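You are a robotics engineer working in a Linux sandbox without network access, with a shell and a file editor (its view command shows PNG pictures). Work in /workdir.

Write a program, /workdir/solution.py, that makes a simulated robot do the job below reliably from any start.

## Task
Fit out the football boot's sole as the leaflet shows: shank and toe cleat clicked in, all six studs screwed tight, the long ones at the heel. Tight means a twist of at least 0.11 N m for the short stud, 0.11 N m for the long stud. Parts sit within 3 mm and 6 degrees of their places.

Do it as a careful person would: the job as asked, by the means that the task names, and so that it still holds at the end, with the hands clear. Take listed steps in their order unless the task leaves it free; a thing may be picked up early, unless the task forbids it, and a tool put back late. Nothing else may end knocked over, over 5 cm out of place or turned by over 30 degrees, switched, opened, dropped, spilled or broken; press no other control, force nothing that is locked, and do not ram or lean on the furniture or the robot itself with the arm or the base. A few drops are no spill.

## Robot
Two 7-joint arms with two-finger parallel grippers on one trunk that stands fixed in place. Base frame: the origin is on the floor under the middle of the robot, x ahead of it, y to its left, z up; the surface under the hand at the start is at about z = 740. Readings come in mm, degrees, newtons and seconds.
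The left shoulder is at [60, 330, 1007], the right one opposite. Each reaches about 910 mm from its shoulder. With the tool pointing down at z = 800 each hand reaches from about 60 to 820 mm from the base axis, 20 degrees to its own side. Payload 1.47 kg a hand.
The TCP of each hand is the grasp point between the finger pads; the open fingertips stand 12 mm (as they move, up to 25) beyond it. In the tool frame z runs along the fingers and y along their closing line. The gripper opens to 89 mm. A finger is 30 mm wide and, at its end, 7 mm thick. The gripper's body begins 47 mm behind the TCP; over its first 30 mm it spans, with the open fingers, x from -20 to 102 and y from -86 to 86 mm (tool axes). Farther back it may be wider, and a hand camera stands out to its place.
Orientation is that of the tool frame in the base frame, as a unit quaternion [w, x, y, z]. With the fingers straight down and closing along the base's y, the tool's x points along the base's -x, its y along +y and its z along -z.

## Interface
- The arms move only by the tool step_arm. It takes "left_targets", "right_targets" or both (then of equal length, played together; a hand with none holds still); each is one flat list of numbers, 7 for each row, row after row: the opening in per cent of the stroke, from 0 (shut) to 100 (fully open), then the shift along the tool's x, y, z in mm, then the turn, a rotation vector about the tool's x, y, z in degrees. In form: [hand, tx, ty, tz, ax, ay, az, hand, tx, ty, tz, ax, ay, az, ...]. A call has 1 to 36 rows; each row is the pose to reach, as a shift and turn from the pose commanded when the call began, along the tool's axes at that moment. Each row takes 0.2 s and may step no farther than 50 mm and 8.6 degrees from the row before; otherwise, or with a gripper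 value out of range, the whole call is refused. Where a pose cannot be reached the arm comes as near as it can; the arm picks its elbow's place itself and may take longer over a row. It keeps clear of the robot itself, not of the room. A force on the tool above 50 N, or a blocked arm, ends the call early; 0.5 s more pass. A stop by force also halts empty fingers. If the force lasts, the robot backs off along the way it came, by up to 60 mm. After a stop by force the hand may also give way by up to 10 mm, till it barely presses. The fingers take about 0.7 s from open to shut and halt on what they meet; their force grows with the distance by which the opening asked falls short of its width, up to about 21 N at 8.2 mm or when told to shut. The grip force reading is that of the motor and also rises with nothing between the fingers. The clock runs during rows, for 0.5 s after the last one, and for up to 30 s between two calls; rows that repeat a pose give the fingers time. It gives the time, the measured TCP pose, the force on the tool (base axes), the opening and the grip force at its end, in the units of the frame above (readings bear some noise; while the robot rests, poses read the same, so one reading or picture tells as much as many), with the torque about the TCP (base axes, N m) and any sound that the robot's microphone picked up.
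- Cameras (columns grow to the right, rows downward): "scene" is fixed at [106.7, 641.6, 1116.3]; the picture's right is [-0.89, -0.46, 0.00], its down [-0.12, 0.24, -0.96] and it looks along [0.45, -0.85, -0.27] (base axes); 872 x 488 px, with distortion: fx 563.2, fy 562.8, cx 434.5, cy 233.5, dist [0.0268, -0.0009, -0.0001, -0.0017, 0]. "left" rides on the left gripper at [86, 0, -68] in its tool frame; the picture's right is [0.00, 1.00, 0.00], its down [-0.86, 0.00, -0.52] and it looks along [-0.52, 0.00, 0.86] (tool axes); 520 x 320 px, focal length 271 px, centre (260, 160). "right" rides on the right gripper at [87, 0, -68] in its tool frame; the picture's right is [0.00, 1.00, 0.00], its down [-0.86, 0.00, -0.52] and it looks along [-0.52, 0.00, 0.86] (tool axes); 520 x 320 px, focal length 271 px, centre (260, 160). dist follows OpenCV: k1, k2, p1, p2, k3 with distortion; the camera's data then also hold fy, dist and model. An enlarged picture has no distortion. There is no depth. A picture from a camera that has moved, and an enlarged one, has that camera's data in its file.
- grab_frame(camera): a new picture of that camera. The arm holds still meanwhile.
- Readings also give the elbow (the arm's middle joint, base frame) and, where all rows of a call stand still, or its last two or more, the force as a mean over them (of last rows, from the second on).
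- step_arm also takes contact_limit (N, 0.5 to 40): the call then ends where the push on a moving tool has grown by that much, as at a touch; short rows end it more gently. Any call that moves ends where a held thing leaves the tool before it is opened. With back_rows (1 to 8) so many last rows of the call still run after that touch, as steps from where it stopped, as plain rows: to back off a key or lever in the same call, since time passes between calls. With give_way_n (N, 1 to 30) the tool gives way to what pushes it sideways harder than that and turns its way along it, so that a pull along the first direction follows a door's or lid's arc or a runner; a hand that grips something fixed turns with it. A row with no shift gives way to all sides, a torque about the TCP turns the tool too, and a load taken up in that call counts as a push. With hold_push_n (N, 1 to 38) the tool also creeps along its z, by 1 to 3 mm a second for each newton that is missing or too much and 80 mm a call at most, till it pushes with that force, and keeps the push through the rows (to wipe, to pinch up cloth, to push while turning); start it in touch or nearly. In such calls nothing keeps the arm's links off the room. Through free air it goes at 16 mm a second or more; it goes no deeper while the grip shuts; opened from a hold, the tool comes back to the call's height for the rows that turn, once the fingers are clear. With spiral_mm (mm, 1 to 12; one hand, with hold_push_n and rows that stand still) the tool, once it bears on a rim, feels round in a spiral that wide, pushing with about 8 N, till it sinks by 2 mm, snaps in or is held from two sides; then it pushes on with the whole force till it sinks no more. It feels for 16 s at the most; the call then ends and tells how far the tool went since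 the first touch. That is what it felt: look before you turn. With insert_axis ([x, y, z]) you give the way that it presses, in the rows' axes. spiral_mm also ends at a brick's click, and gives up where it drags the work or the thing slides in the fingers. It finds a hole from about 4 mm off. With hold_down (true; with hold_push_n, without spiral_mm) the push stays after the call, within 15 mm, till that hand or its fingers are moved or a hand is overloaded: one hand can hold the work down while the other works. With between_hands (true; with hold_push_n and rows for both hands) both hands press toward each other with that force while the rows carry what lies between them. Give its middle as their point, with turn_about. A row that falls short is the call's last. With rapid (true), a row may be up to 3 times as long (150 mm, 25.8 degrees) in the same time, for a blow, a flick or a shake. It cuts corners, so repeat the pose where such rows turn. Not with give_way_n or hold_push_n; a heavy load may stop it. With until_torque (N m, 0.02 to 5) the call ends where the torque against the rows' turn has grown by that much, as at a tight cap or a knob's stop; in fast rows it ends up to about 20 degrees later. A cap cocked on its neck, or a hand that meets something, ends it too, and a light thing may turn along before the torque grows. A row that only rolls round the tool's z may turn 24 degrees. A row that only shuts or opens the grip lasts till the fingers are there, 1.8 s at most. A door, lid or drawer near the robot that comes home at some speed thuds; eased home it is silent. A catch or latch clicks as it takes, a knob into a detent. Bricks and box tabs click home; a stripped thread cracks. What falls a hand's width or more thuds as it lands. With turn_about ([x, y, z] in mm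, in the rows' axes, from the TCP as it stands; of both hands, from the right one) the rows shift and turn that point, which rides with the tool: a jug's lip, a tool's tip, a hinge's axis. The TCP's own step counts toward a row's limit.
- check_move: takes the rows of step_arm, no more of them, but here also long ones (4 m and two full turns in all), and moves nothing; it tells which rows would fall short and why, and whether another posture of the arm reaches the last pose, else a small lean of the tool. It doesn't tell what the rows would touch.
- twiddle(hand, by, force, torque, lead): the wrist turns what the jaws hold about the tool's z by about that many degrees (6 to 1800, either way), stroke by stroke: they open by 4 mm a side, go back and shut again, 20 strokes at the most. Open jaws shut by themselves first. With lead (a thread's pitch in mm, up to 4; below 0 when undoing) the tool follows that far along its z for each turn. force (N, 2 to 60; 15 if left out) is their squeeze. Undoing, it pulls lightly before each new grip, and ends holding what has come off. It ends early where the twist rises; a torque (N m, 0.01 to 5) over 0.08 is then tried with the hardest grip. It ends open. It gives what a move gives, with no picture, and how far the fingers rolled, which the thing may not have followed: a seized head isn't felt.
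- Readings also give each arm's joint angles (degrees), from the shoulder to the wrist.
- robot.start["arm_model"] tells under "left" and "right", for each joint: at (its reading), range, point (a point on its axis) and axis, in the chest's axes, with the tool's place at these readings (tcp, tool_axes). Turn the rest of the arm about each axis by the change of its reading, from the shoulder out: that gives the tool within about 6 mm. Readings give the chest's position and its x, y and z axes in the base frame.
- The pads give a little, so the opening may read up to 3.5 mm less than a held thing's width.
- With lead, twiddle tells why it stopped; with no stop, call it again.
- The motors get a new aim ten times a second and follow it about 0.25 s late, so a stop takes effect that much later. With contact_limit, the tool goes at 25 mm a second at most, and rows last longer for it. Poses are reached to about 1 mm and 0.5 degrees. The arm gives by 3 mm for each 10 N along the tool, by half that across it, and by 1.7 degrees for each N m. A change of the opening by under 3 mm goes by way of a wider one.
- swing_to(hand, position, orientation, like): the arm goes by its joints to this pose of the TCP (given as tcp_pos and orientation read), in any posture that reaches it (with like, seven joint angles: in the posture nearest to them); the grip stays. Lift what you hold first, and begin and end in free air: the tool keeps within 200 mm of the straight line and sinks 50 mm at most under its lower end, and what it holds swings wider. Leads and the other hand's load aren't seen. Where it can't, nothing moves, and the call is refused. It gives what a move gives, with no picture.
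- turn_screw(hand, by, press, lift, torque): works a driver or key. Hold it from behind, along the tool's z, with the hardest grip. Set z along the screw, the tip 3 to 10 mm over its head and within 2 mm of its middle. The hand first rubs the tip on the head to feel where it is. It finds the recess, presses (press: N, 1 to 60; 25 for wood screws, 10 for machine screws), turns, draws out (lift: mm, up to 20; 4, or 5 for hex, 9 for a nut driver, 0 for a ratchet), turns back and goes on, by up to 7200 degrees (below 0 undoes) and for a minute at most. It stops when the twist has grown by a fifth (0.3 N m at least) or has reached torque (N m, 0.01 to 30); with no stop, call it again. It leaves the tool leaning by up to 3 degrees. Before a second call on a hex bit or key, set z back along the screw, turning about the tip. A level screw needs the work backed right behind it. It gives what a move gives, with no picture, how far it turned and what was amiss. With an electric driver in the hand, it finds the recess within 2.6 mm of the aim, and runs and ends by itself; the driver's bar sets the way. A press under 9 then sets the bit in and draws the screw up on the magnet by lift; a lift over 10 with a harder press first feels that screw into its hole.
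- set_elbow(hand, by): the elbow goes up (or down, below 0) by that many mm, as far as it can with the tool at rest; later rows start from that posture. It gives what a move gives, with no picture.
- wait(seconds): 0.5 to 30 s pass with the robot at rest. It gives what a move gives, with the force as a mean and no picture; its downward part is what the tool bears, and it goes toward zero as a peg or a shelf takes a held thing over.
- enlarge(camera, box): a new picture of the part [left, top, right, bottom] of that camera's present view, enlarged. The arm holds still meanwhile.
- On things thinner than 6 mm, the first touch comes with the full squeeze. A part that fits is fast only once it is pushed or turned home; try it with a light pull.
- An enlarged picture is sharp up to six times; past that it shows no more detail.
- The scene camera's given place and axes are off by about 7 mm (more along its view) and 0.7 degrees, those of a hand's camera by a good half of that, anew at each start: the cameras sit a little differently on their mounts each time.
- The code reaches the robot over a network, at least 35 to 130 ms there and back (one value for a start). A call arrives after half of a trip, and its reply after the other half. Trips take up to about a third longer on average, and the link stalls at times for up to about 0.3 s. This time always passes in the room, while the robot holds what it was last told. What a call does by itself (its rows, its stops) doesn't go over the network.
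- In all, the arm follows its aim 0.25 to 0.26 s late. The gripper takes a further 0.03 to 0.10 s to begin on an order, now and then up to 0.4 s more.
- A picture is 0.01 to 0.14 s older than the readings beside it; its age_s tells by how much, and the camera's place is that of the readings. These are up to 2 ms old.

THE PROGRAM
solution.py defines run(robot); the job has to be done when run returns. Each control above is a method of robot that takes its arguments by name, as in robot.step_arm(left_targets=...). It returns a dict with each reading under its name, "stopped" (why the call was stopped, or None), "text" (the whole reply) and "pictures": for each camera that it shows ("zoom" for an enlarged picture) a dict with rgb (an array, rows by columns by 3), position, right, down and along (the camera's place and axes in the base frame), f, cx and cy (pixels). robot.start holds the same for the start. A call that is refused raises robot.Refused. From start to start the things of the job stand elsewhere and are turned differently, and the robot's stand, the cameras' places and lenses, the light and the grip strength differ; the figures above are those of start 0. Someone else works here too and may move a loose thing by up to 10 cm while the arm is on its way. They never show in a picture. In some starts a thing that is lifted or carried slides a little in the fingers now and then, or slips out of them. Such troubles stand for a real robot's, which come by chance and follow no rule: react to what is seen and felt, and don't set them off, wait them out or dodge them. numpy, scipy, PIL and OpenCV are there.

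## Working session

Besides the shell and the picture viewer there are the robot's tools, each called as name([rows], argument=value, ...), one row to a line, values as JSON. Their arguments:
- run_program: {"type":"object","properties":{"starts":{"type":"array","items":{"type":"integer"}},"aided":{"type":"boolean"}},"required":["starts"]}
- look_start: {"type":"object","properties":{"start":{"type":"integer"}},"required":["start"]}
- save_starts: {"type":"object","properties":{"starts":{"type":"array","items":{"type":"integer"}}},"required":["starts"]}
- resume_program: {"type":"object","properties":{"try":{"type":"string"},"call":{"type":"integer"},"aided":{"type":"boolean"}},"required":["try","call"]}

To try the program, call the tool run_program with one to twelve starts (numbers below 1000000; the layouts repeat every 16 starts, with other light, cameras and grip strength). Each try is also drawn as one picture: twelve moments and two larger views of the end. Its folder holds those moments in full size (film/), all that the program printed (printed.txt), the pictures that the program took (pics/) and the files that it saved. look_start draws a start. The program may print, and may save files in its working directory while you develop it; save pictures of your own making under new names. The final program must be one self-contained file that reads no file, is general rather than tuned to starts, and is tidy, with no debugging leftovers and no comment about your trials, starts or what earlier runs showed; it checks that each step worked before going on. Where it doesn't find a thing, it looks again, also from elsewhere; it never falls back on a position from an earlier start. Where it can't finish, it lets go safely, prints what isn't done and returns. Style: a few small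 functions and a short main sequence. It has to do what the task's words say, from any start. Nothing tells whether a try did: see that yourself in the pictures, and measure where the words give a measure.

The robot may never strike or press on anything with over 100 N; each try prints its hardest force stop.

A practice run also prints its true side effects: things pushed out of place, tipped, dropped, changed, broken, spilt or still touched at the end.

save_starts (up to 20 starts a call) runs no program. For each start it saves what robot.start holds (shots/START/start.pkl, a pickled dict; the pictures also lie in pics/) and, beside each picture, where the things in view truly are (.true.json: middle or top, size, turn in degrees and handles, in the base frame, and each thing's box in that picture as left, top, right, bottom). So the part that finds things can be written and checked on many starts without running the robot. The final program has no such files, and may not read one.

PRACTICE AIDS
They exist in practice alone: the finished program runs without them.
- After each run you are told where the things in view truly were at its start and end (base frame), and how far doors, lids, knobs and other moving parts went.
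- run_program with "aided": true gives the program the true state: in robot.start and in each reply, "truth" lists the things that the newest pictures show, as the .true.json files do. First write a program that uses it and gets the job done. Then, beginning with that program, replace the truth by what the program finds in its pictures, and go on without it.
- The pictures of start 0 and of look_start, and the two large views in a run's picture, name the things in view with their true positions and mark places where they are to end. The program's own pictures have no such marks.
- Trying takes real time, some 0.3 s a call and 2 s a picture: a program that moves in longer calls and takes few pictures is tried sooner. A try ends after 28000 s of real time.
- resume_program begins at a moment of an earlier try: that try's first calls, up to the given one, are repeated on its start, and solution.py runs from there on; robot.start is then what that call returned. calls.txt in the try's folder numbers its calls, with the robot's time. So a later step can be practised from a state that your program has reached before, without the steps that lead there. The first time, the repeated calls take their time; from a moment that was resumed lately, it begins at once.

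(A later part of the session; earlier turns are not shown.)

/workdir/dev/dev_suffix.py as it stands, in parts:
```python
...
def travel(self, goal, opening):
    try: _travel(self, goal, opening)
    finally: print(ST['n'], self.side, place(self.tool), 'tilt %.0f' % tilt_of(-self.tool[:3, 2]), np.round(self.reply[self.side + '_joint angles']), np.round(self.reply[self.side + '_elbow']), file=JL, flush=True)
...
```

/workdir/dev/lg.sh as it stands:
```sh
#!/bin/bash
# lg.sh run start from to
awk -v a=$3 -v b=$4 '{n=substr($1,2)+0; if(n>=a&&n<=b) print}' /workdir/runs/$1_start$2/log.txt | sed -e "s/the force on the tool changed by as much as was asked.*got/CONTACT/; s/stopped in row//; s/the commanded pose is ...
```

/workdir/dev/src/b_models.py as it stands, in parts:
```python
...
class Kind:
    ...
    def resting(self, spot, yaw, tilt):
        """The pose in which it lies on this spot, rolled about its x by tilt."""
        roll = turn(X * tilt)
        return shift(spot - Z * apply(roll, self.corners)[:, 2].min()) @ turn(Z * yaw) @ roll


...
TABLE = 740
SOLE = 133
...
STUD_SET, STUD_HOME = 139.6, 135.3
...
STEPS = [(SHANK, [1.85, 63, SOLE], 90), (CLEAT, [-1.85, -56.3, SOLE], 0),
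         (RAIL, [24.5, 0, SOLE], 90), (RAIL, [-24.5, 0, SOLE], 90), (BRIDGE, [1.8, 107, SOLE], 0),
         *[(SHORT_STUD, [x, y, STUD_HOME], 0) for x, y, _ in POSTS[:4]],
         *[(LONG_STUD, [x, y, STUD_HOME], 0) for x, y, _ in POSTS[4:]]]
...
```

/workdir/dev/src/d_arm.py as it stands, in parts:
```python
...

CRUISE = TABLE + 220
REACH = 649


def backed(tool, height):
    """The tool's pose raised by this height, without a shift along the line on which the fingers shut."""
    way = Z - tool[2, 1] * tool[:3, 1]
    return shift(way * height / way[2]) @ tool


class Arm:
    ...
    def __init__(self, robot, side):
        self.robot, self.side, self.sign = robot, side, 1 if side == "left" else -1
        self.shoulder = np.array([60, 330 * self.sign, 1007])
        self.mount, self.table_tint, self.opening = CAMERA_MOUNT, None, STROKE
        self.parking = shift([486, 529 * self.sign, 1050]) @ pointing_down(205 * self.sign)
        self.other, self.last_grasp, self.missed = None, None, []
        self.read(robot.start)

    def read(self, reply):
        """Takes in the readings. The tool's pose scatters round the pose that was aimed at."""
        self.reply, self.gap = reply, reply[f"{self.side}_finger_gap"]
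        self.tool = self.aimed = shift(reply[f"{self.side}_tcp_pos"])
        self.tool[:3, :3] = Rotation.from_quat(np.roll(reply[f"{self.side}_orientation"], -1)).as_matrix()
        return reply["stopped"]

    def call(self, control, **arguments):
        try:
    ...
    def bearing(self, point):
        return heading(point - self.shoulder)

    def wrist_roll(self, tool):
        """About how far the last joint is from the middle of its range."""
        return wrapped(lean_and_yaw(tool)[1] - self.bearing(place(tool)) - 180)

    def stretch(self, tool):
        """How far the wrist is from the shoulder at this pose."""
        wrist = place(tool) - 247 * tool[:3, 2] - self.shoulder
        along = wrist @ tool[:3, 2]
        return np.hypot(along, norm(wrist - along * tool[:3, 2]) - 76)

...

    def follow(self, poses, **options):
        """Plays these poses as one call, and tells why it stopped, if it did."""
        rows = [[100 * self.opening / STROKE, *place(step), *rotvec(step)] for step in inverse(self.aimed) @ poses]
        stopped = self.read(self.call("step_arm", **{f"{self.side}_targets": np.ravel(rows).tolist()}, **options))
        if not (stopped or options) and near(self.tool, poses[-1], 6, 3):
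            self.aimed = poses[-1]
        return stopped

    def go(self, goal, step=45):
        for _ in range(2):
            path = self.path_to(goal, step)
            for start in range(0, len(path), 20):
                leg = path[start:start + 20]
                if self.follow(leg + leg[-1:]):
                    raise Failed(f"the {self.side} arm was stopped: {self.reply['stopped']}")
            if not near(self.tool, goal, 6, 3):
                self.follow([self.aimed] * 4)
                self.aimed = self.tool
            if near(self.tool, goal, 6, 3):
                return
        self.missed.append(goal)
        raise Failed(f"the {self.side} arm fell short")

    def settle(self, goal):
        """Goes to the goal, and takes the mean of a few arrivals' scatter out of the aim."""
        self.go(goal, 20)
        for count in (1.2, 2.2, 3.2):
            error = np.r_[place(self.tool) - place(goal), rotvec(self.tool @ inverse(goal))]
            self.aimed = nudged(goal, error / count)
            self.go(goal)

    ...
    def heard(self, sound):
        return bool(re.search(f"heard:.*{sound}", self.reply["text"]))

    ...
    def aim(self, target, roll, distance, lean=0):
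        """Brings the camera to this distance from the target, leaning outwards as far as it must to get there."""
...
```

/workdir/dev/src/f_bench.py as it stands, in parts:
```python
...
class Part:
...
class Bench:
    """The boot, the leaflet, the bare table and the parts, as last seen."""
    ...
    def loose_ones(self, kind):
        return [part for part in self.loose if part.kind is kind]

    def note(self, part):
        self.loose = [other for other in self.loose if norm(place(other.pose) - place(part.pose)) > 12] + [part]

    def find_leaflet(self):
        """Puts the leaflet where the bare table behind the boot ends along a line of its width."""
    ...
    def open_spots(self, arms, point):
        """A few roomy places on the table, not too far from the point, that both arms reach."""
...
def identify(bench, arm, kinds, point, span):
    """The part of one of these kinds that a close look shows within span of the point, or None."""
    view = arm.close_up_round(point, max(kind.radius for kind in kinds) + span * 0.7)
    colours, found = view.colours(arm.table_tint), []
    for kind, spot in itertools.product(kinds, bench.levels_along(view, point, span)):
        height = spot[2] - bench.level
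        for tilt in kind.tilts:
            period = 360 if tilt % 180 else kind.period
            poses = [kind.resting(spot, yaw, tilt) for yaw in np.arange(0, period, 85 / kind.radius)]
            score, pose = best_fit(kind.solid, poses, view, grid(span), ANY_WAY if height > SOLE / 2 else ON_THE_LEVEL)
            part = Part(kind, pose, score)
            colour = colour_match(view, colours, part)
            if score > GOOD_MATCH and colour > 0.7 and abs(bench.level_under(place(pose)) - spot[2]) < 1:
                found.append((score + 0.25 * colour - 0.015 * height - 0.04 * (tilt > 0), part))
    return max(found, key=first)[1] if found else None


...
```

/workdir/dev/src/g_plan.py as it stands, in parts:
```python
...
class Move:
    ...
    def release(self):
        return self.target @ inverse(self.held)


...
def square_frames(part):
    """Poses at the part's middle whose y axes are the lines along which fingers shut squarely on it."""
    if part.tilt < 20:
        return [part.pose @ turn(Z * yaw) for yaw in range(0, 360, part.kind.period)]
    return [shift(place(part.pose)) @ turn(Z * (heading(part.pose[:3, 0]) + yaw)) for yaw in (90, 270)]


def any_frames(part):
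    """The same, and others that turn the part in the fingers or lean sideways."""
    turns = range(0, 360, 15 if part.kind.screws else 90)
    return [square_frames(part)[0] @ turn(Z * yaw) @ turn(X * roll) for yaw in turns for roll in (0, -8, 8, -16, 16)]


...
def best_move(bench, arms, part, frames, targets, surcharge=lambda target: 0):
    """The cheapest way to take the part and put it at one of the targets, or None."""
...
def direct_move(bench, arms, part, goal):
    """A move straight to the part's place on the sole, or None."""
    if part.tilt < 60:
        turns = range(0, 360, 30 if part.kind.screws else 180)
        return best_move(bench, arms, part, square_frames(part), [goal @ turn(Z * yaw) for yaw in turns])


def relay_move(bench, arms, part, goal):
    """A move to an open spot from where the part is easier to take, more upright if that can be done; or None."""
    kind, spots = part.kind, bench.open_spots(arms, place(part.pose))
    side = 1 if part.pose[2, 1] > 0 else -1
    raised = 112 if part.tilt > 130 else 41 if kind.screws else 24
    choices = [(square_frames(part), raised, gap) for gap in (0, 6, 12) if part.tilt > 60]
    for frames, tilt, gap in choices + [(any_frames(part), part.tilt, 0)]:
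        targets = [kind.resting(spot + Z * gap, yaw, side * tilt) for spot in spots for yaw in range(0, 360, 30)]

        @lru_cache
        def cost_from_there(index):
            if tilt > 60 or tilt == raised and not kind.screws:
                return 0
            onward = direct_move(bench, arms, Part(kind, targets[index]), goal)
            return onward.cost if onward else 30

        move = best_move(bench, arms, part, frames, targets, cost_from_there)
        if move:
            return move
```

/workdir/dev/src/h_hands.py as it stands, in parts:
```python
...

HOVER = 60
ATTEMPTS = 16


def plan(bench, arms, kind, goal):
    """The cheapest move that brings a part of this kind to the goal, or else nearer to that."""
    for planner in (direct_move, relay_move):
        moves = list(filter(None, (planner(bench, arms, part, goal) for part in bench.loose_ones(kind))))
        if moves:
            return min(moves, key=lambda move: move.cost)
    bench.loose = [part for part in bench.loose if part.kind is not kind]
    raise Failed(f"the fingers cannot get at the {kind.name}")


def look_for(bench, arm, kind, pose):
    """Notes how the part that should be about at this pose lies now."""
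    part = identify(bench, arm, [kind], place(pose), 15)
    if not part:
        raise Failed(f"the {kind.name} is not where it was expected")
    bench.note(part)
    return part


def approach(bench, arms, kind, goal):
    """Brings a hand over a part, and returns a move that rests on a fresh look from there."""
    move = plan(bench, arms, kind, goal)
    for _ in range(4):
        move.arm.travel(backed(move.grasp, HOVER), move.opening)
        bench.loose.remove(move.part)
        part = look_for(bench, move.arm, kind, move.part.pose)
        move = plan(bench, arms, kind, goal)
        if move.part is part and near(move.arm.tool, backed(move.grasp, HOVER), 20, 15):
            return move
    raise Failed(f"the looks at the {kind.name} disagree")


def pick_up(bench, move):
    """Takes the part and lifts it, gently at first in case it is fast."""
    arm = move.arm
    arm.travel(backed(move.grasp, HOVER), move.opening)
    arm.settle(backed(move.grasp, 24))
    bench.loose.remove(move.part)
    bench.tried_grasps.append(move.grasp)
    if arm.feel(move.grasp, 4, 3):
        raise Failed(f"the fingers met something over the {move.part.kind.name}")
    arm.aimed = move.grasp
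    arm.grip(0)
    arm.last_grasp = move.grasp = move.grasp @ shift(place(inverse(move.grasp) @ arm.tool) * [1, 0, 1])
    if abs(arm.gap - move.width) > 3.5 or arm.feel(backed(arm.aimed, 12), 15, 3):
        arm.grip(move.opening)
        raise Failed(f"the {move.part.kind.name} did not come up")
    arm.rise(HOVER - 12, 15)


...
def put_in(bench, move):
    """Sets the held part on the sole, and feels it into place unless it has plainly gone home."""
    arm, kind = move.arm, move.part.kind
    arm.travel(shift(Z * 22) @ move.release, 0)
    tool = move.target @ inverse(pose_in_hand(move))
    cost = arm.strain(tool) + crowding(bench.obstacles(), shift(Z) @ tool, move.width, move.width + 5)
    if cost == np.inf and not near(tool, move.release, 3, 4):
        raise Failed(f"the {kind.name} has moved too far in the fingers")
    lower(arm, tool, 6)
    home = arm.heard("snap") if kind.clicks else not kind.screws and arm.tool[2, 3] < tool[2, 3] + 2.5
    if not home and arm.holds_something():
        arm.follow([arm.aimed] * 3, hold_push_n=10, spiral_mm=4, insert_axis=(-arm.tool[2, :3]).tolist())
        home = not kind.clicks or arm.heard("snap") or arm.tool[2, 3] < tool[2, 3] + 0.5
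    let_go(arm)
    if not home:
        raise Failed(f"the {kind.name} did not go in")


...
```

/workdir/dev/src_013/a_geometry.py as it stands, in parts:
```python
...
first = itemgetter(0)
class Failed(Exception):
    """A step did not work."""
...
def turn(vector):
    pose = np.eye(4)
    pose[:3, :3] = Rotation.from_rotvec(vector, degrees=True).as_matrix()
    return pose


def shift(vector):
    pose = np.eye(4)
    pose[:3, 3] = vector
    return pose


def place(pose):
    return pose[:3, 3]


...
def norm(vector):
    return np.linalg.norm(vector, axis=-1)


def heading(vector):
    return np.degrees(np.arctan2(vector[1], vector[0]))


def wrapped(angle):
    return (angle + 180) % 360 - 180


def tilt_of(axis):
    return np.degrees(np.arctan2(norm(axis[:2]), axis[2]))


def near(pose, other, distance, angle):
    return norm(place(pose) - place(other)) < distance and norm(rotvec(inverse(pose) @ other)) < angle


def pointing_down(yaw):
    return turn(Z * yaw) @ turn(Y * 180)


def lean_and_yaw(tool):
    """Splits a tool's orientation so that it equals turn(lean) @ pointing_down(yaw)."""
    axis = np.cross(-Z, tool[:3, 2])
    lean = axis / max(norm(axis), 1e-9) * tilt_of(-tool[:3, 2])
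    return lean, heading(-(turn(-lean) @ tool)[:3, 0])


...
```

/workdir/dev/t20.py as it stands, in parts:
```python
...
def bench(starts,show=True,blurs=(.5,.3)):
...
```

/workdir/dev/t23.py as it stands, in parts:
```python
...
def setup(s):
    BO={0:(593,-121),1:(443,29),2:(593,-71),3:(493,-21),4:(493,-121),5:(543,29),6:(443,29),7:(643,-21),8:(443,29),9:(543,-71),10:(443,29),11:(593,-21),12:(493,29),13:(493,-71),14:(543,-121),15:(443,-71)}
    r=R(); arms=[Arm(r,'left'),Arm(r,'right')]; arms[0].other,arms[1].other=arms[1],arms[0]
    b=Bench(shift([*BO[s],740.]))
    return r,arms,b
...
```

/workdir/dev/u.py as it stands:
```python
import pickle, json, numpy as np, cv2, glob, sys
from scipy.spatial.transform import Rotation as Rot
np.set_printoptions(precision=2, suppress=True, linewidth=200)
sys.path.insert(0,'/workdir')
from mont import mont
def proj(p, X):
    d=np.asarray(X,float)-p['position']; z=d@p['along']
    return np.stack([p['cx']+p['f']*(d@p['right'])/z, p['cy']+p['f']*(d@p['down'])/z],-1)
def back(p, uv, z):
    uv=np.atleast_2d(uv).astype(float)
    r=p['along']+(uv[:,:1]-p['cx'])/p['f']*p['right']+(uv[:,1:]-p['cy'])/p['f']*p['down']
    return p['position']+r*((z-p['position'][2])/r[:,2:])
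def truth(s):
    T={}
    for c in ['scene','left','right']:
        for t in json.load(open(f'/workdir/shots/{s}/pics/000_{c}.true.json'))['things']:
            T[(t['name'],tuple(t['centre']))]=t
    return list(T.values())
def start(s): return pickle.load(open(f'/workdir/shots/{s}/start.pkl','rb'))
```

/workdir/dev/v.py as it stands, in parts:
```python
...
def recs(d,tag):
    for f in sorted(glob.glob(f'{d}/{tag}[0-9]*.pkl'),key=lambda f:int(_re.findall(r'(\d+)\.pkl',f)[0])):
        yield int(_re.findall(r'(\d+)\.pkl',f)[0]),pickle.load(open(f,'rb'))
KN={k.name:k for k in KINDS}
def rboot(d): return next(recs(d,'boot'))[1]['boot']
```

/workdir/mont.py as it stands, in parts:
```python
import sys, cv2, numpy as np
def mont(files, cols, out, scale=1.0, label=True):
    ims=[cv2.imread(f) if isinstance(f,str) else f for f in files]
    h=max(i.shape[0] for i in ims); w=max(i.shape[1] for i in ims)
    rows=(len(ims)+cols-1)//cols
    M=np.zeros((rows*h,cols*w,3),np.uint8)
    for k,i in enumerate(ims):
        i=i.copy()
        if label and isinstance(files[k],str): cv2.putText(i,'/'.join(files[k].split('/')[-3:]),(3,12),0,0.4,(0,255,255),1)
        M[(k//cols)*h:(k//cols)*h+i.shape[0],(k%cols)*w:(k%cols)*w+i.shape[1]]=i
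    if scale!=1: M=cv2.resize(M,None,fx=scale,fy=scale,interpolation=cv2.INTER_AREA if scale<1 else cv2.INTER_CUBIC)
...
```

```bash
cd /workdir/dev && export OMP_NUM_THREADS=1 OPENBLAS_NUM_THREADS=1 && python3 - <<'P'
from u import *
st=start(0)
for s in ('left','right'): print(s, st['arm_model'][s]['range'])
P
python3 t35.py 2>&1 | head -60; cd ..; dev/lg.sh 016 8 190 460 200 | grep -v "CONTACT\|lowered"| head -90
```

```text
left [[-175.0, 175.0], [-116.0, 118.0], [-175.0, 175.0], [-3.0, 181.0], [-175.0, 175.0], [-95.0, 178.0], [-175.0, 175.0]]
right [[-175.0, 175.0], [-116.0, 118.0], [-175.0, 175.0], [-3.0, 181.0], [-175.0, 175.0], [-95.0, 178.0], [-175.0, 175.0]]
[ 5. 11.]
j6 err [-17.  -2.   0.   0.   2.   7.  20.]
1 j5 [-155.  -59.  -16.   -1.    7.   88.  152.] j7 [-177. -164. -118.    1.  107.  164.  179.]
-1 j5 [-162.  -30.  -15.   -2.    4.   23.  141.] j7 [-142.  -13.   -3.    1.    9.   19.  161.]
old j7 [-80. -44.  -4.   1.   9.  31. 101.]
[[  26.  -13.   -6.   -2.   -1.   29.   29.  -68.   70.  -69.]
 [  26.   -7.    6.    2.   -1.   29.   29.  108. -109.  110.]
 [  30.   10.   19.   47.  -53.   36.   38.   67.  -55.  115.]
 [  30.    9.   19.   47.  -53.   36.   38.   67.  -55.  115.]
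 [  30.   34.   38.  -23.    4.   75.   71.    8.    6.  -11.]
 [  29.   10.    7.   42.  -44.   45.   45.   60.  -52.  103.]
 [  30.   10.    6.   42.  -44.   46.   46.   60.  -52.  103.]
 [  30.   10.    5.   43.  -45.   46.   46.   60.  -52.  104.]
 [  30.   10.    5.   43.  -45.   46.   46.   59.  -51.  103.]
 [  30.   10.    4.   42.  -43.   47.   47.   60.  -53.  103.]
 [  30.   10.    4.   43.  -44.   46.   46.   59.  -51.  103.]
 [  30.    9.    4.   43.  -44.   46.   46.   59.  -51.  103.]
 [  30.   10.    4.   43.  -45.   45.   45.   59.  -51.  103.]
 [  30.   10.    4.   43.  -44.   46.   46.   60.  -52.  104.]
 [  30.    9.    4.   43.  -44.   46.   46.   60.  -52.  104.]
 [  29.    9.    4.   42.  -43.   46.   46.   60.  -53.  103.]
 [  31.    9.    4.   44.  -45.   46.   46.   59.  -51.  104.]
 [  30.   10.    4.   43.  -44.   46.   46.   59.  -51.  103.]
 [  25.  -27.  -19.  -15.   -1.   32.   31.  120. -108.  109.]
 [  30.   35.   20.   19.  -30.   62.   65.   60.  -50.   80.]
 [  29.   35.   20.   18.  -29.   63.   66.   60.  -50.   78.]
 [  31.   35.   35.  -21.    6.  102.   98.   -2.   12.  -17.]
 [  39.   39.   18.    8.  -15.  111.  112.   30.  -22.   31.]
 [  27.   17.   18.   16.  -20.   84.   85.   37.  -31.   49.]
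 [  26.  -18.  -17.  -10.   -0.   30.   29.  -62.   70.  -69.]
 [  25.   -1.   -1.    1.   -1.   29.   29.  109. -109.  110.]
 [  53.   20.   16.   71.  -77.   51.   55. -146.  160.  -66.]
 [  29.   33.   11.    4.   -8.   97.   97.   20.  -16.   22.]
 [  30.    8.   -0.   46.  -47.   43.   42.   60.  -52.  107.]
 [  29.    8.   -1.   45.  -46.   44.   43.   59.  -51.  105.]
 [  30.    8.    2.   15.  -14.   60.   60.   17.  -15.   37.]
 [  49.   24.   30. -110.  122.   42.   40.  137. -164.   36.]
 [  53.  -15. -101.   53.  -61.   48.   57. -151.  170.  -72.]
 [  26.    8.    0.   -1.    1.   32.   32.  -69.   69.  -70.]
 [  25.    3.   14.   -2.    1.   31.   31.  -68.   69.  -69.]
 [  26.   -7.   -7.   -1.   -1.   29.   29.  110. -109.  109.]
 [  25.  -14.   20.    9.    1.   29.   28.  -76.   69.  -69.]
 [  25.  -15.   19.   10.   -0.   29.   28.  102. -109.  109.]
 [  30.    5.   21.  -60.   64.   32.   31.  -68.   55. -126.]
 [  30.    5.   21.  -60.   64.   32.   31.  -68.   55. -126.]
 [  31.   19.   19.   -0.   -6.   65.   65.   11.   -5.   13.]
 [  49.  -26.  108.  -40.   62.   38.   55.  136. -163.   75.]
 [  39.   -2.    4.   -7.  148.   -1.    2.    8. -150.    2.]
 [  40.    7.   20.  -50.   86.    6.    7.   52.  -95.    9.]
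 [  26.    5.   13.   -2.   -0.   31.   31.  -68.   70.  -69.]
 [  25.    5.  -12.    2.   -0.   31.   31.  108. -109.  109.]
 [  26.  -13.   -2.   -1.    0.   29.   29.  -69.   70.  -70.]
 [  26.  -14.    0.    1.   -1.   29.   29.  109. -109.  110.]
 [  25.  -24.   23.   16.    2.   32.   31.  -82.   69.  -70.]
 [  25.  -27.   35.   29.   -1.   34.   30.   88. -108.  109.]
 [  31.    8.    3.   38.  -38.   54.   53.   65.  -59.  105.]
 [  39.    0.  -10.   64.  -67.   43.   43. -129.  142.  -62.]
 [  39.    0.  -10.   64.  -67.   43.   43. -129.  142.  -62.]
 [  39.  -50.   99.   23.   32.   55.   59.  107. -158.  108.]
 [  39.   32.   19.   -9.    1.   82.   81.    6.    1.   -2.]
[191 333s] identify [ 581.2 -111.9 749.9] -> short stud 0.66 [ 582.1 -110.8 749.9] y47 t0 | true [582, -111, 750] y-74 t0 1s
[191 333s] plan short stud at [ 582.1 -110.8 749.9] y47 t0 right cost 0.8 tilt 0->0 roll 24->-13 side -0 depth 3.0 w 16.8/31 to [418.5 5.3 889.5] y30 t0 7s
[199 352s] pick_up FAILED: the short stud did not come up
[204 360s] on sole short stud False score 0.41 off [ 4.7 -5.2 0. ] yaw 0.1 | true [537, 43, 750] y-12 t0
[207 363s] identify [569. -60.2 748.4] -> short stud 0.45 [566. -60.9 749.9] y33 t0 | true [567, -61, 750] y91 t180 1s
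[207 363s] hunt True
[207 363s] plan short stud at [566. -60.9 749.9] y33 t0 right cost 1.2 tilt 0->0 roll 5->-13 side -0 depth 3.0 w 16.8/31 to [418.5 5.3 889.5] y30 t0 10s
[212 385s] identify [566. -60.9 749.9] -> short stud 0.58 [567.2 -61.8 749.9] y31 t0 | true [567, -61, 750] y91 t180 1s
[212 385s] plan short stud at [567.2 -61.8 749.9] y31 t0 right cost 0.7 tilt 0->0 roll 3->-13 side 0 depth 3.0 w 16.8/31 to [418.5 5.3 889.5] y30 t0 10s
[221 409s] picked gap 16.9 of 16.8
[225 413s] in hand short stud score 0.32 slide [-1.1 0. 1.3] pitch -19.6 gap 16.9 used False expected [419. 5.4 910.9] y30 t0 | true [419, 6, 911] y90 t180
[231 438s] right {spiral} [419.5, 2.9, 911.1] F [-1.4, -0.9, 10.4] gap 16.9 [' [0.8, -3, -0.3]']
[234 442s] on sole short stud False score 0.54 off [ 0.2 -2. 0. ] yaw 32.8 | true [419, 3, 890] y92 t178
[238 450s] on sole short stud True score 0.54 off [ 0.1 -1.4 0. ] yaw 32.9 | true [419, 3, 890] y92 t178
[244 485s] left twiddle {'by': 540} [417.4, 4.9, 912.3] F [-0.3, 0.1, -0.5] gap 25.8 ['fingers rolled: 540.0', 'strokes: 4']
[249 524s] left twiddle {'by': 540} [418.6, 6.1, 910.9] F [0.2, 0.2, -0.9] gap 25.8 ['fingers rolled: 540.0', 'strokes: 4']
[254 564s] left twiddle {'by': 540} [417.9, 4.8, 910.9] F [-0.8, 0.8, -0.9] gap 25.8 ['fingers rolled: 540.0', 'strokes: 4']
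[259 605s] left twiddle {'by': 540} [417.6, 6.9, 910.7] F [0.1, 0.9, 0.1] gap 25.8 ['fingers rolled: 540.0', 'strokes: 4']
[264 644s] left twiddle {'by': 540} [417.9, 4.6, 911.2] F [-0.1, -0.3, 0.3] gap 25.8 ['fingers rolled: 540.0', 'strokes: 4']
[269 684s] left twiddle {'by': 540} [418.1, 5.8, 912.1] F [-0.9, -0.3, 0.2] gap 25.8 ['fingers rolled: 540.0', 'strokes: 4']
[270 686s] plan short stud at [418.5 5.3 889.5] y33 t0 left cost 1.2 tilt 0->0 roll 15->12 side -0 depth 3.0 w 16.8/31 to [418.5 5.3 889.5] y30 t0 131s
[273 722s] identify [418.5 5.3 889.5] -> short stud 0.55 [419.7 5.4 891.5] y31 t2 | true [419, 6, 890] y91 t180 5s
[273 722s] plan short stud at [419.7 5.4 891.5] y31 t2 left cost 1.0 tilt 2->0 roll 13->12 side -0 depth 3.0 w 16.8/31 to [418.5 5.3 889.5] y30 t0 143s
[282 765s] picked gap 17.0 of 16.8
[285 766s] in hand short stud score 0.49 slide [-1.4 -0. 2.5] pitch -0.6 gap 17.0 used False expected [417.8 4.5 912.2] y30 t0 | true [418, 5, 911] y90 t178
[291 792s] left {spiral} [417.4, 2.2, 912] F [4.8, 5.6, 7.8] gap 17.0 [' [-1.6, -3, -1.1]']
[296 798s] on sole short stud False score 0.50 off [-1.7 -1.6 0. ] yaw 26.9 | true [417, 3, 890] y86 t177
[300 806s] on sole short stud False score 0.47 off [-3. -0.1 0. ] yaw 26.6 | true [417, 3, 890] y86 t177
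[303 808s] identify ['short stud'] [ 410.9 -101.5 748.4] -> none best 0.22 | true [361, -115, 750] y-141 t0 3s
[303 808s] hunt True
[303 808s] plan short stud at [ 252.6 -185.6 749.9] y50 t0 left cost 2.4 tilt 0->0 roll -1->12 side -0 depth 3.0 w 16.8/31 to [418.5 5.3 889.5] y90 t0 10s
[306 825s] identify [ 252.6 -185.6 749.9] -> short stud 0.58 [ 252.6 -187. 749.9] y-10 t0 | true [253, -187, 750] y50 t0 2s
[306 825s] plan short stud at [ 252.6 -187. 749.9] y-10 t0 left cost 1.9 tilt 0->0 roll -1->12 side -0 depth 3.0 w 16.8/31 to [418.5 5.3 889.5] y30 t0 9s
[315 848s] picked gap 16.8 of 16.8
[319 853s] in hand short stud score 0.57 slide [ 0.8 0. -0.2] pitch 0.7 gap 16.8 used False expected [417.1 5.8 911. ] y30 t0 | true [418, 6, 911] y90 t1
[327 878s] left {spiral} [417.6, 7.6, 920.5] F [1.7, 0.7, 6.8] gap 16.8 [' [-2.2, 0.8, 0.5]']
[330 881s] on sole short stud False score 0.57 off [-2.2 -0.9 0. ] yaw 52.4 | true [417, 4, 890] y112 t180
[334 889s] on sole short stud False score 0.49 off [-3.6 0.6 0. ] yaw 52.2 | true [417, 4, 890] y112 t180
[337 891s] identify [441.9 14.2 881.4] -> short stud 0.50 [444.9 24.3 882.2] y50 t178 | true [446, 24, 883] y110 t180 5s
[338 891s] identify ['short stud'] [ 410.8 -101.7 748.4] -> none best 0.21 | true [361, -115, 750] y-141 t0 3s
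[338 891s] hunt True
[338 891s] plan short stud at [535.5 41.5 749.9] y49 t0 left cost 6.5 tilt 30->30 roll 80->-18 side -8 depth 3.0 w 16.8/31 to [418.5 5.3 889.5] y-60 t0 10s
[341 915s] identify [535.5 41.5 749.9] -> short stud 0.59 [536.5 42.8 749.9] y49 t0 | true [537, 43, 750] y-12 t0 1s
[341 915s] plan short stud at [536.5 42.8 749.9] y49 t0 left cost 5.8 tilt 30->30 roll 79->-18 side -8 depth 3.0 w 16.8/31 to [418.5 5.3 889.5] y-60 t0 9s
[350 938s] picked gap 17.0 of 16.8
[354 945s] in hand short stud score 0.49 slide [-0.3 -0. 0.1] pitch -3.0 gap 17.0 used False expected [419.2 5.9 911.5] y-60 t0 | true [419, 6, 912] y-120 t0
[362 970s] left {spiral} [428.3, 3.1, 922.4] F [-1.3, -5.4, 7.1] gap 17.0 [' [4.9, 2.6, -0.2]']
[365 974s] on sole short stud False score 0.19 off [ 4. -0.3 0. ] yaw 38.2 | true [418, 11, 891] y148 t147
[369 982s] on sole short stud False score 0.25 off [ 3.3 -2.8 0. ] yaw -0.4 | true [418, 11, 891] y148 t147
[372 984s] identify ['short stud'] [ 410.4 -101.4 748.4] -> none best 0.21 | true [361, -115, 750] y-141 t0 3s
[372 984s] hunt True
[372 984s] plan short stud at [ 361.1 -114. 749.9] y38 t0 right cost 4.9 tilt 0->0 roll -28->-4 side -11 depth 3.0 w 19.4/33 to [263. 89.3 749.9] y90 t0 107s
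[377 1023s] identify [ 361.1 -114. 749.9] -> short stud 0.62 [ 360.9 -115. 749.9] y39 t0 | true [361, -115, 750] y-141 t0 3s
[377 1023s] plan short stud at [ 360.9 -115. 749.9] y39 t0 right cost 5.8 tilt 0->0 roll -58->-13 side -11 depth 3.0 w 16.8/24 to [418.5 5.3 889.5] y90 t0 4s
[381 1035s] identify [ 360.9 -115. 749.9] -> short stud 0.61 [ 360.8 -114.9 749.9] y39 t0 | true [361, -115, 750] y-141 t0 3s
[381 1035s] plan short stud at [ 360.8 -114.9 749.9] y39 t0 right cost 5.0 tilt 0->0 roll -58->-13 side -11 depth 3.0 w 16.8/24 to [418.5 5.3 889.5] y90 t0 3s
[390 1053s] picked gap 16.8 of 16.8
[394 1058s] in hand short stud score 0.51 slide [ 0.6 0. -0.1] pitch 1.2 gap 16.8 used False expected [418.2 6. 911. ] y90 t0 | true [419, 6, 911] y-91 t1
[400 1081s] right {spiral} [413.6, 0.1, 924] F [0.3, -0.3, 7.3] gap 16.8 [' [0.2, -0.5, 0.4]']
[403 1085s] on sole short stud False score 0.57 off [-2.3 0.1 0. ] yaw 51.7 | true [416, 6, 890] y170 t172
[409 1095s] on sole short stud False score 0.42 off [-4.4 2.7 0. ] yaw 48.0 | true [416, 6, 890] y170 t172
[412 1098s] identify ['short stud'] [462.7 70.1 881.4] -> none best 0.35 | true [446, 25, 883] y108 t180 6s
[413 1098s] identify ['short stud'] [ 410.7 -100.1 748.4] -> none best 0.21 | true [436, -5, 882] y49 t38 3s
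[413 1098s] hunt True
[413 1098s] plan short stud at [444.9 24.3 882.2] y50 t178 left cost 5.2 tilt 20->19 roll 29->-10 side -11 depth 3.0 w 17.1/31 to [263. 89.3 750. ] y0 t178 66s
[415 1137s] identify [444.9 24.3 882.2] -> short stud 0.49 [446.2 24.4 883.1] y48 t5 | true [446, 25, 883] y108 t180 4s
[415 1137s] plan short stud at [446.2 24.4 883.1] y48 t5 left cost 4.5 tilt 15->10 roll 27->12 side -11 depth 3.0 w 16.8/24 to [418.5 5.3 889.5] y30 t0 9s
[421 1157s] pick_up FAILED: the fingers met something over the short stud
[426 1166s] on sole short stud False score 0.39 off [-4.6 2. 0. ] yaw 49.7 | true [416, 5, 890] y171 t170
[429 1169s] identify [434.3 -11.2 881.4] -> short stud 0.57 [438.1 -6. 884.6] y-6 t40 | true [436, -5, 882] y49 t38 3s
[430 1169s] identify ['short stud'] [ 410.3 -252.3 748.4] -> none best 0.16 | true [436, -5, 882] y49 t38 2s
[430 1169s] hunt True
[430 1169s] plan short stud at [438.1 -6. 884.6] y-6 t40 left cost 7.2 tilt 20->20 roll -54->73 side -4 depth 3.0 w 19.4/33 to [418.5 5.3 889.5] y120 t0 5s
[432 1183s] identify [438.1 -6. 884.6] -> short stud 0.65 [436.7 -0.8 877.1] y49 t34 | true [436, -5, 882] y49 t38 5s
[432 1183s] plan FAILED: the fingers cannot get at the short stud
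[436 1221s] on sole short stud False score 0.40 off [-4.3 2. 0. ] yaw 49.2 | true [416, 5, 890] y171 t170
[439 1223s] identify ['short stud'] [ 410.1 -251.6 748.4] -> none best 0.15 | true [436, -5, 882] y49 t38 3s
[440 1223s] identify ['short stud'] [ 409.6 -102. 748.4] -> none best 0.21 | true [436, -5, 882] y49 t38 3s
[452 1250s] identify ['short stud'] [437.2 62.5 881.4] -> none best 0.39 | true [428, 27, 890] y93 t124 4s
[459 1268s] identify ['short stud'] [449.1 -12.8 881.4] -> none best 0.38 | true [436, -5, 882] y49 t38 6s
```

```bash
cd /workdir/dev && cp -r src src_016 && python3 - <<'P'
import re
def sub(f,a,b,n=1):
    s=open(f).read(); assert s.count(a)>=1,(f,a); 
    if n==1: assert s.count(a)==1,(f,a,s.count(a))
    open(f,'w').write(s.replace(a,b))
f='src/d_arm.py'
s=open(f).read()
i=s.index('    def wrist_roll'); j=s.index('    def follow')
s=s[:i]+'''    def wrist(self, tool):
        """Where the forearm ends at this pose of the tool, from the shoulder."""
        point = place(tool) - 247 * tool[:3, 2] - self.shoulder
        across = point - (point @ tool[:3, 2]) * tool[:3, 2]
        return point - 76 * across / norm(across)

    def wrist_angles(self, tool):
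        """About how the last three joints stand at this pose, with the elbow up."""
        wrist, (x, y, z) = self.wrist(tool), tool[:3, :3].T
        droop = np.degrees(np.arccos(min((wrist @ wrist + 351 ** 2 - 298 ** 2) / (2 * 351 * norm(wrist)), 1))) + 13
        forearm = turn(Z * heading(wrist)) @ turn(Y * (tilt_of(wrist) - 90 + droop))
        return Rotation.from_matrix(forearm[:3, :3].T @ np.c_[z, -y, x]).as_euler("XYX", degrees=True) * [-1, 1, -1]

    def strain(self, tool):
        """What it costs to hold this pose: more when stretched, folded, tilted, twisted or across; inf out of reach."""
        poses = [shift(Z * rise) @ tool for rise in (0, HOVER, max(CRUISE - tool[2, 3], HOVER))]
        stretches = [norm(self.wrist(pose)) for pose in poses]
        if max(stretches[:2]) > REACH - 5 or min(stretches) < 150:
            return np.inf
        twists, bends, rolls = abs(np.array([self.wrist_angles(pose) for pose in poses[::2]])).T
        if twists.max() > 130 or bends.min() < 14 or rolls.max() > 160:
            return np.inf
        excess = [max(stretches) + 50 - REACH, 260 - min(stretches), twists.max() - 70, 28 - bends.min(),
                  rolls.max() - 100, rolls.max(), tilt_of(-tool[:3, 2]), -self.sign * tool[1, 3]]
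        return ((np.maximum(excess, 0) / [15, 40, 25, 5, 25, 500, 15, 150]).sum()
                + 6 * sum(near(backed(tool, pose[2, 3] - tool[2, 3]), pose, 50, 15) for pose in self.missed))

    def aloft(self, tool):
        """The pose over this one at cruising height, drawn in where the arm would not reach that."""
        tool = backed(tool, max(CRUISE - tool[2, 3], 0))
        wrist = self.wrist(tool)
        return shift(-wrist * [1, 1, 0] * max(norm(wrist) + 5 - REACH, 0) * REACH / norm(wrist[:2]) ** 2) @ tool

    def path_to(self, goal, step):
        """Poses on the straight way to the goal, turning the way that the wrist's range allows."""
        (lean, yaw), (last_lean, last_yaw) = lean_and_yaw(self.aimed), lean_and_yaw(goal)
        start, way, swing = place(self.aimed), place(goal) - place(self.aimed), wrapped(last_yaw - yaw)
        if abs(swing) > 20:
            (twist, _, roll), joints = self.wrist_angles(goal), self.sign * np.array(self.reply[f"{self.side}_joint angles"])
            allowed = roll - joints[6] + self.bearing(place(goal)) - self.bearing(start)
            swing = allowed + wrapped(swing - allowed)
        count = int(max(norm(way) / step, (abs(swing) + norm(last_lean - lean)) / 8)) + 1
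        return [shift(start + way * part) @ turn(lean + (last_lean - lean) * part) @ pointing_down(yaw + swing * part)
                for part in np.arange(1, count + 1) / count]

'''+s[j:]
open(f,'w').write(s)
P
grep -n "stretch\|wrist_roll" src/*.py dev_suffix.py
```

```text
src/d_arm.py:54:        """What it costs to hold this pose: more when stretched, folded, tilted, twisted or across; inf out of reach."""
src/d_arm.py:56:        stretches = [norm(self.wrist(pose)) for pose in poses]
src/d_arm.py:57:        if max(stretches[:2]) > REACH - 5 or min(stretches) < 150:
src/d_arm.py:62:        excess = [max(stretches) + 50 - REACH, 260 - min(stretches), twists.max() - 70, 28 - bends.min(),
src/d_arm.py:184:            if 170 < self.stretch(tool) < REACH - 20:
dev_suffix.py:56:    L(f'  plan {kind.name} at {pp(m.part.pose)} {m.arm.side} cost {m.cost:.1f} tilt {tilt_of(-m.grasp[:3,2]):.0f}->{tilt_of(-tl[:3,2]):.0f} roll {m.arm.wrist_roll(m.grasp):.0f}->{m.arm.wrist_roll(tl):.0f} side {-h[0]:.0f} depth {fingertip(m.width)-h[2]:.1f} w {m.width:.1f}/{m.opening:.0f} to {pp(m.target)} {t:.0f}s')
```

```bash
cd /workdir/dev && cat > sub.py <<'P'
def sub(f,a,b):
    s=open(f).read(); assert s.count(a)==1,(f,a,s.count(a))
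    open(f,'w').write(s.replace(a,b))
def between(f,a,b,new):
    s=open(f).read(); i=s.index(a); j=s.index(b,i) if b else len(s)
    open(f,'w').write(s[:i]+new+s[j:])
P
python3 - <<'P'
from sub import *
f='src/d_arm.py'
between(f,'    def aloft','    def path_to','''    def within_reach(self, tool):
        """The pose, drawn in on the level if the arm would not reach it."""
        wrist = self.wrist(tool)
        return shift(-wrist * [1, 1, 0] * max(norm(wrist) + 5 - REACH, 0) * REACH / norm(wrist[:2]) ** 2) @ tool

''')
sub(f,'''            allowed = roll - joints[6] + self''','''            allowed = twist + roll - joints[4] - joints[6] + self''')
between(f,'    def go(','    def settle','''    def go(self, goal, step=45):
        end = self.within_reach(goal)
        for _ in range(2):
            path = [self.within_reach(pose) for pose in self.path_to(goal, step)]
            for start in range(0, len(path), 20):
                leg = path[start:start + 20]
                if self.follow(leg + leg[-1:]):
                    raise Failed(f"the {self.side} arm was stopped: {self.reply['stopped']}")
            if not near(self.tool, end, 6, 3):
                self.follow([self.aimed] * 4)
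                self.aimed = self.tool
            if near(self.tool, end, 6, 3):
                return
        self.missed.append(goal)
        raise Failed(f"the {self.side} arm fell short")

''')
sub(f,'170 < self.stretch(tool) < REACH - 20','170 < norm(self.wrist(tool)) < REACH - 20')
sub(f,'CRUISE = TABLE + 220\n','CRUISE = TABLE + 220\nHOVER = 60\n')
sub(f,'''        self.other, self.last_grasp, self.missed = None, None, []
''','''        self.other, self.last_grasp, self.missed, self.pops = None, None, [], []
''')
sub(f,'''as_matrix()
        return reply["stopped"]''','''as_matrix()
        if self.heard("pop"):
            self.pops.append(place(self.tool))
        return reply["stopped"]''')
f='src/f_bench.py'
sub(f,'''found.append((score + 0.25 * colour - 0.015 * height - 0.04 * (tilt > 0), part))''',
'''# A stud on its head passes for an upright one more easily than the other way round.
                bias = 0.08 if kind.screws and tilt == 180 else -0.04 * (tilt > 0)
                found.append((score + 0.25 * colour - 0.015 * height + bias, part))''')
f='src/g_plan.py'
between(f,'def relay_move',None,'''def relay_move(bench, arms, part, goal, frames, tilt, drop=0):
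    """A move to an open spot, where the part is let go at this tilt and this far over the table; or None."""
    kind, side = part.kind, 1 if part.pose[2, 1] > 0 else -1
    targets = [kind.resting(spot + Z * drop, yaw, side * tilt)
               for spot in bench.open_spots(arms, place(part.pose)) for yaw in range(0, 360, 30)]

    @lru_cache
    def cost_from_there(index):
        landed = Part(kind, targets[index]) if kind.screws else Part(kind, turn_flat(targets[index]))
        onward = tilt < 60 and direct_move(bench, arms, landed, goal)
        return onward.cost if onward else 30 * (tilt < 60)

    return best_move(bench, arms, part, frames, targets, cost_from_there)


def raising_move(bench, arms, part, goal):
    """A move that brings a fallen part nearer to upright, or None."""
    if part.tilt > 60:
        tilt = 112 if part.tilt > 130 else 41 if part.kind.screws else 24
        moves = (relay_move(bench, arms, part, goal, square_frames(part), tilt, drop) for drop in (0, 6, 12))
        return next(filter(None, moves), None)


def clearing_move(bench, arms, part, goal):
    """A move out of a tight place with whatever grip can be had there, or None."""
    return relay_move(bench, arms, part, goal, any_frames(part), part.tilt)
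''')
sub(f,'''        landed = Part(kind, targets[index]) if kind.screws else Part(kind, turn_flat(targets[index]))
        onward = tilt < 60 and direct_move(bench, arms, landed, goal)
        return onward.cost if onward else 30 * (tilt < 60)
''','''        if tilt > (60 if kind.screws else 20):
            return 0
        onward = direct_move(bench, arms, Part(kind, targets[index]), goal)
        return onward.cost if onward else 30
''')
f='src/h_hands.py'
sub(f,'HOVER = 60\n','')
between(f,'def plan(','def pick_up','''def plan(bench, arms, kind, goal):
    """The cheapest move that brings a part of this kind to the goal, or else nearer to that. The sole is cleared first."""
    parts = [part for part in bench.loose_ones(kind) if part.pose[2, 3] > bench.level + SOLE] or bench.loose_ones(kind)
    for planner in (direct_move, raising_move, clearing_move):
        moves = list(filter(None, (planner(bench, arms, part, goal) for part in parts)))
        if moves:
            return min(moves, key=lambda move: move.cost)
    bench.loose = [part for part in bench.loose if part.kind is not kind]
    raise Failed(f"the fingers cannot get at the {kind.name}")


def look_for(bench, arm, kind, pose):
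    """Notes how the part that should be about at this pose lies now, looking from other sides if need be."""
    for roll in (None, 0, 90, -90):
        with suppress(Failed):
            if roll is not None:
                arm.aim(place(pose), roll, 200)
            part = identify(bench, arm, [kind], place(pose), 15)
            if part:
                bench.note(part)
                return part
    raise Failed(f"the {kind.name} is not where it was expected")


def approach(bench, arms, kind, goal):
    """Brings a hand over a part, and returns a move that rests on a fresh look by that hand."""
    move = plan(bench, arms, kind, goal)
    for _ in range(4):
        arm, hover = move.arm, backed(move.grasp, HOVER)
        arm.travel(hover, move.opening)
        bench.loose.remove(move.part)
        part = look_for(bench, arm, kind, move.part.pose)
        move = plan(bench, arms, kind, goal)
        if move.part is part and move.arm is arm and near(hover, backed(move.grasp, HOVER), 20, 15):
            return move
    raise Failed(f"the looks at the {kind.name} disagree")


''')
sub(f,'hold_push_n=10, spiral_mm=4','hold_push_n=14 if kind.clicks else 10, spiral_mm=4')
sub('dev_suffix.py','{m.arm.wrist_roll(m.grasp):.0f}->{m.arm.wrist_roll(tl):.0f}','{m.arm.wrist_angles(m.grasp).round()}->{m.arm.wrist_angles(tl).round()}')
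P
cat > t40.py <<'P'
from t23 import *
RUNS={**{s:f'/workdir/runs/013_start{s}' for s in (0,1,2,6,9,10,12)},**{s:f'/workdir/runs/016_start{s}' for s in (3,4,5,7,8,11,13,14,15)}}
def world(s):
    d=RUNS[s]; r,arms,b=setup(s); b=Bench(rboot(d)); b.bare=cv2.imread(d+'/bare.png',0)>0; b.find_leaflet()
    last=[int(l[1:].split()[0]) for l in open(d+'/log.txt') if 'survey missing' in l][0]
    for n,rec in recs(d,'id'):
        if n<=last and rec['found']: b.note(Part(KN[rec['found'][0]],rec['found'][1]))
    for a in arms: a.tool=a.aimed=a.parking
    return arms,b
def goals(b):
    for k,xyz,yaw in STEPS:
        home=b.boot@shift(xyz+Z*k.grip_height)@turn(Z*yaw); yield k,home,shift(Z*(STUD_SET-STUD_HOME)*k.screws)@home
def chain(b,arms,part,goal):
    out=[]; k=part.kind; b.loose.append(part)
    for n in range(6):
        for pl in PLANNERS:
            m=pl(b,arms,part,goal)
            if m: break
        b.loose.remove(part)
        if not m: return out+[None]
        out.append((pl.__name__[:3],m))
        if pl is direct_move: return out
        part=Part(k,k.resting(np.array([*place(m.target)[:2],b.level]),heading(m.target[:3,0]),min(k.tilts,key=lambda x:abs(x-tilt_of(m.target[:3,2]))))); b.loose.append(part)
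    b.loose.remove(part); return out+[None]
PLANNERS=[globals()[n] for n in ('direct_move','raising_move','clearing_move','shoving_move') if n in globals()]
def show(c): return ' '.join('NONE' if x is None else f"{x[0]}:{x[1].arm.side[0]}{x[1].cost:.1f}t{tilt_of(-x[1].grasp[:3,2]):.0f}>{tilt_of(-x[1].release[:3,2]):.0f}" for x in c)
if __name__=='__main__':
  for s in map(int,sys.argv[1:]):
    arms,b=world(s); print('layout',s,len(b.loose),bool(b.leaflet),flush=True)
    for k,home,goal in goals(b):
        if not b.loose_ones(k): print('  missing',k.name); continue
        part=b.loose_ones(k)[0]; b.loose.remove(part); t0=time.time(); c=chain(b,arms,part,goal)
        if c[-1] is None or len(c)>1 or c[0][1].cost>6: print(f'  {k.name} t{part.tilt:.0f} {place(part.pose).round()}',show(c),f'{time.time()-t0:.0f}s',flush=True)
        b.fitted.append(Part(k,home))
P
export OMP_NUM_THREADS=1 OPENBLAS_NUM_THREADS=1; (timeout 560 python3 t40.py 0 1 2 3 4 5 6 7 > o1.txt 2>&1 & timeout 560 python3 t40.py 8 9 10 11 12 13 14 15 > o2.txt 2>&1; wait); cat o1.txt o2.txt
```

```text
layout 0 11 True
  forefoot rail t0 [760.  54. 745.] dir:l12.8t20>20 0s
  forefoot rail t0 [521. 222. 745.] dir:l6.3t0>0 1s
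layout 1 11 True
  forefoot rail t0 [327. 131. 745.] dir:r6.3t0>0 1s
layout 2 11 True
layout 3 11 True
  forefoot rail t0 [488. 172. 745.] cle:l16.4t30>30 dir:r3.1t0>0 18s
  short stud t90 [ 463. -131.  749.] cle:r8.9t30>30 rai:l14.3t0>49 dir:r4.4t20>19 40s
  short stud t90 [ 407. -134.  749.] cle:r1.6t0>0 rai:r14.8t0>49 dir:l5.3t10>29 18s
layout 4 11 True
  short stud t90 [ 491. -216.  748.] cle:r10.8t30>30 rai:l15.0t0>49 dir:r4.4t20>19 40s
  long stud t104 [ 403. -330.  749.] rai:r21.5t10>54 dir:l4.7t20>19 13s
layout 5 11 True
  forefoot rail t0 [624. 193. 744.] dir:l10.7t20>20 0s
layout 6 11 True
  toe cleat t180 [571. 324. 745.] rai:l11.3t0>68 rai:r11.8t10>56 dir:r1.8t0>0 17s
  heel bridge t0 [417. 245. 745.] dir:l6.6t0>0 1s
layout 7 11 True
  toe cleat t0 [785. 122. 749.] dir:l8.4t20>20 1s
  forefoot rail t0 [533. 280. 745.] dir:l9.4t10>10 1s
  heel bridge t0 [760. 230. 745.] dir:l8.6t0>0 1s
  long stud t0 [ 638. -272.  760.] dir:r10.1t10>10 3s
  long stud t0 [ 477. -238.  750.] dir:r6.3t10>10 1s
layout 8 11 True
  forefoot rail t0 [341.  37. 745.] dir:l10.0t20>20 1s
  short stud t0 [535.  42. 750.] dir:l6.5t30>30 5s
  short stud t0 [ 361. -114.  750.] cle:l5.1t0>0 dir:l1.4t0>0 51s
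layout 9 11 True
  short stud t0 [ 527. -176.  750.] dir:r6.3t30>30 2s
layout 10 11 True
  heel bridge t0 [339. 220. 745.] dir:l6.5t0>0 1s
  short stud t0 [ 418. -265.  750.] cle:r5.6t0>0 dir:l1.6t0>0 40s
layout 11 11 True
  forefoot rail t0 [716.   8. 745.] NONE 2s
  long stud t0 [ 542. -224.  760.] dir:r10.0t10>10 4s
layout 12 11 True
  long stud t104 [ 529. -228.  749.] rai:r17.0t10>54 dir:l6.1t10>29 9s
layout 13 11 True
  forefoot rail t0 [400. -40. 745.] cle:r17.8t30>30 dir:r3.8t0>0 25s
  short stud t90 [ 393. -284.  749.] rai:r16.2t0>49 dir:r5.5t0>39 13s
  long stud t104 [ 468. -382.  750.] rai:r16.6t10>54 dir:r5.7t0>39 11s
layout 14 11 True
layout 15 11 True
  short stud t90 [ 441. -182.  749.] cle:r12.1t31>31 rai:l14.7t0>49 dir:r4.5t20>19 44s
```

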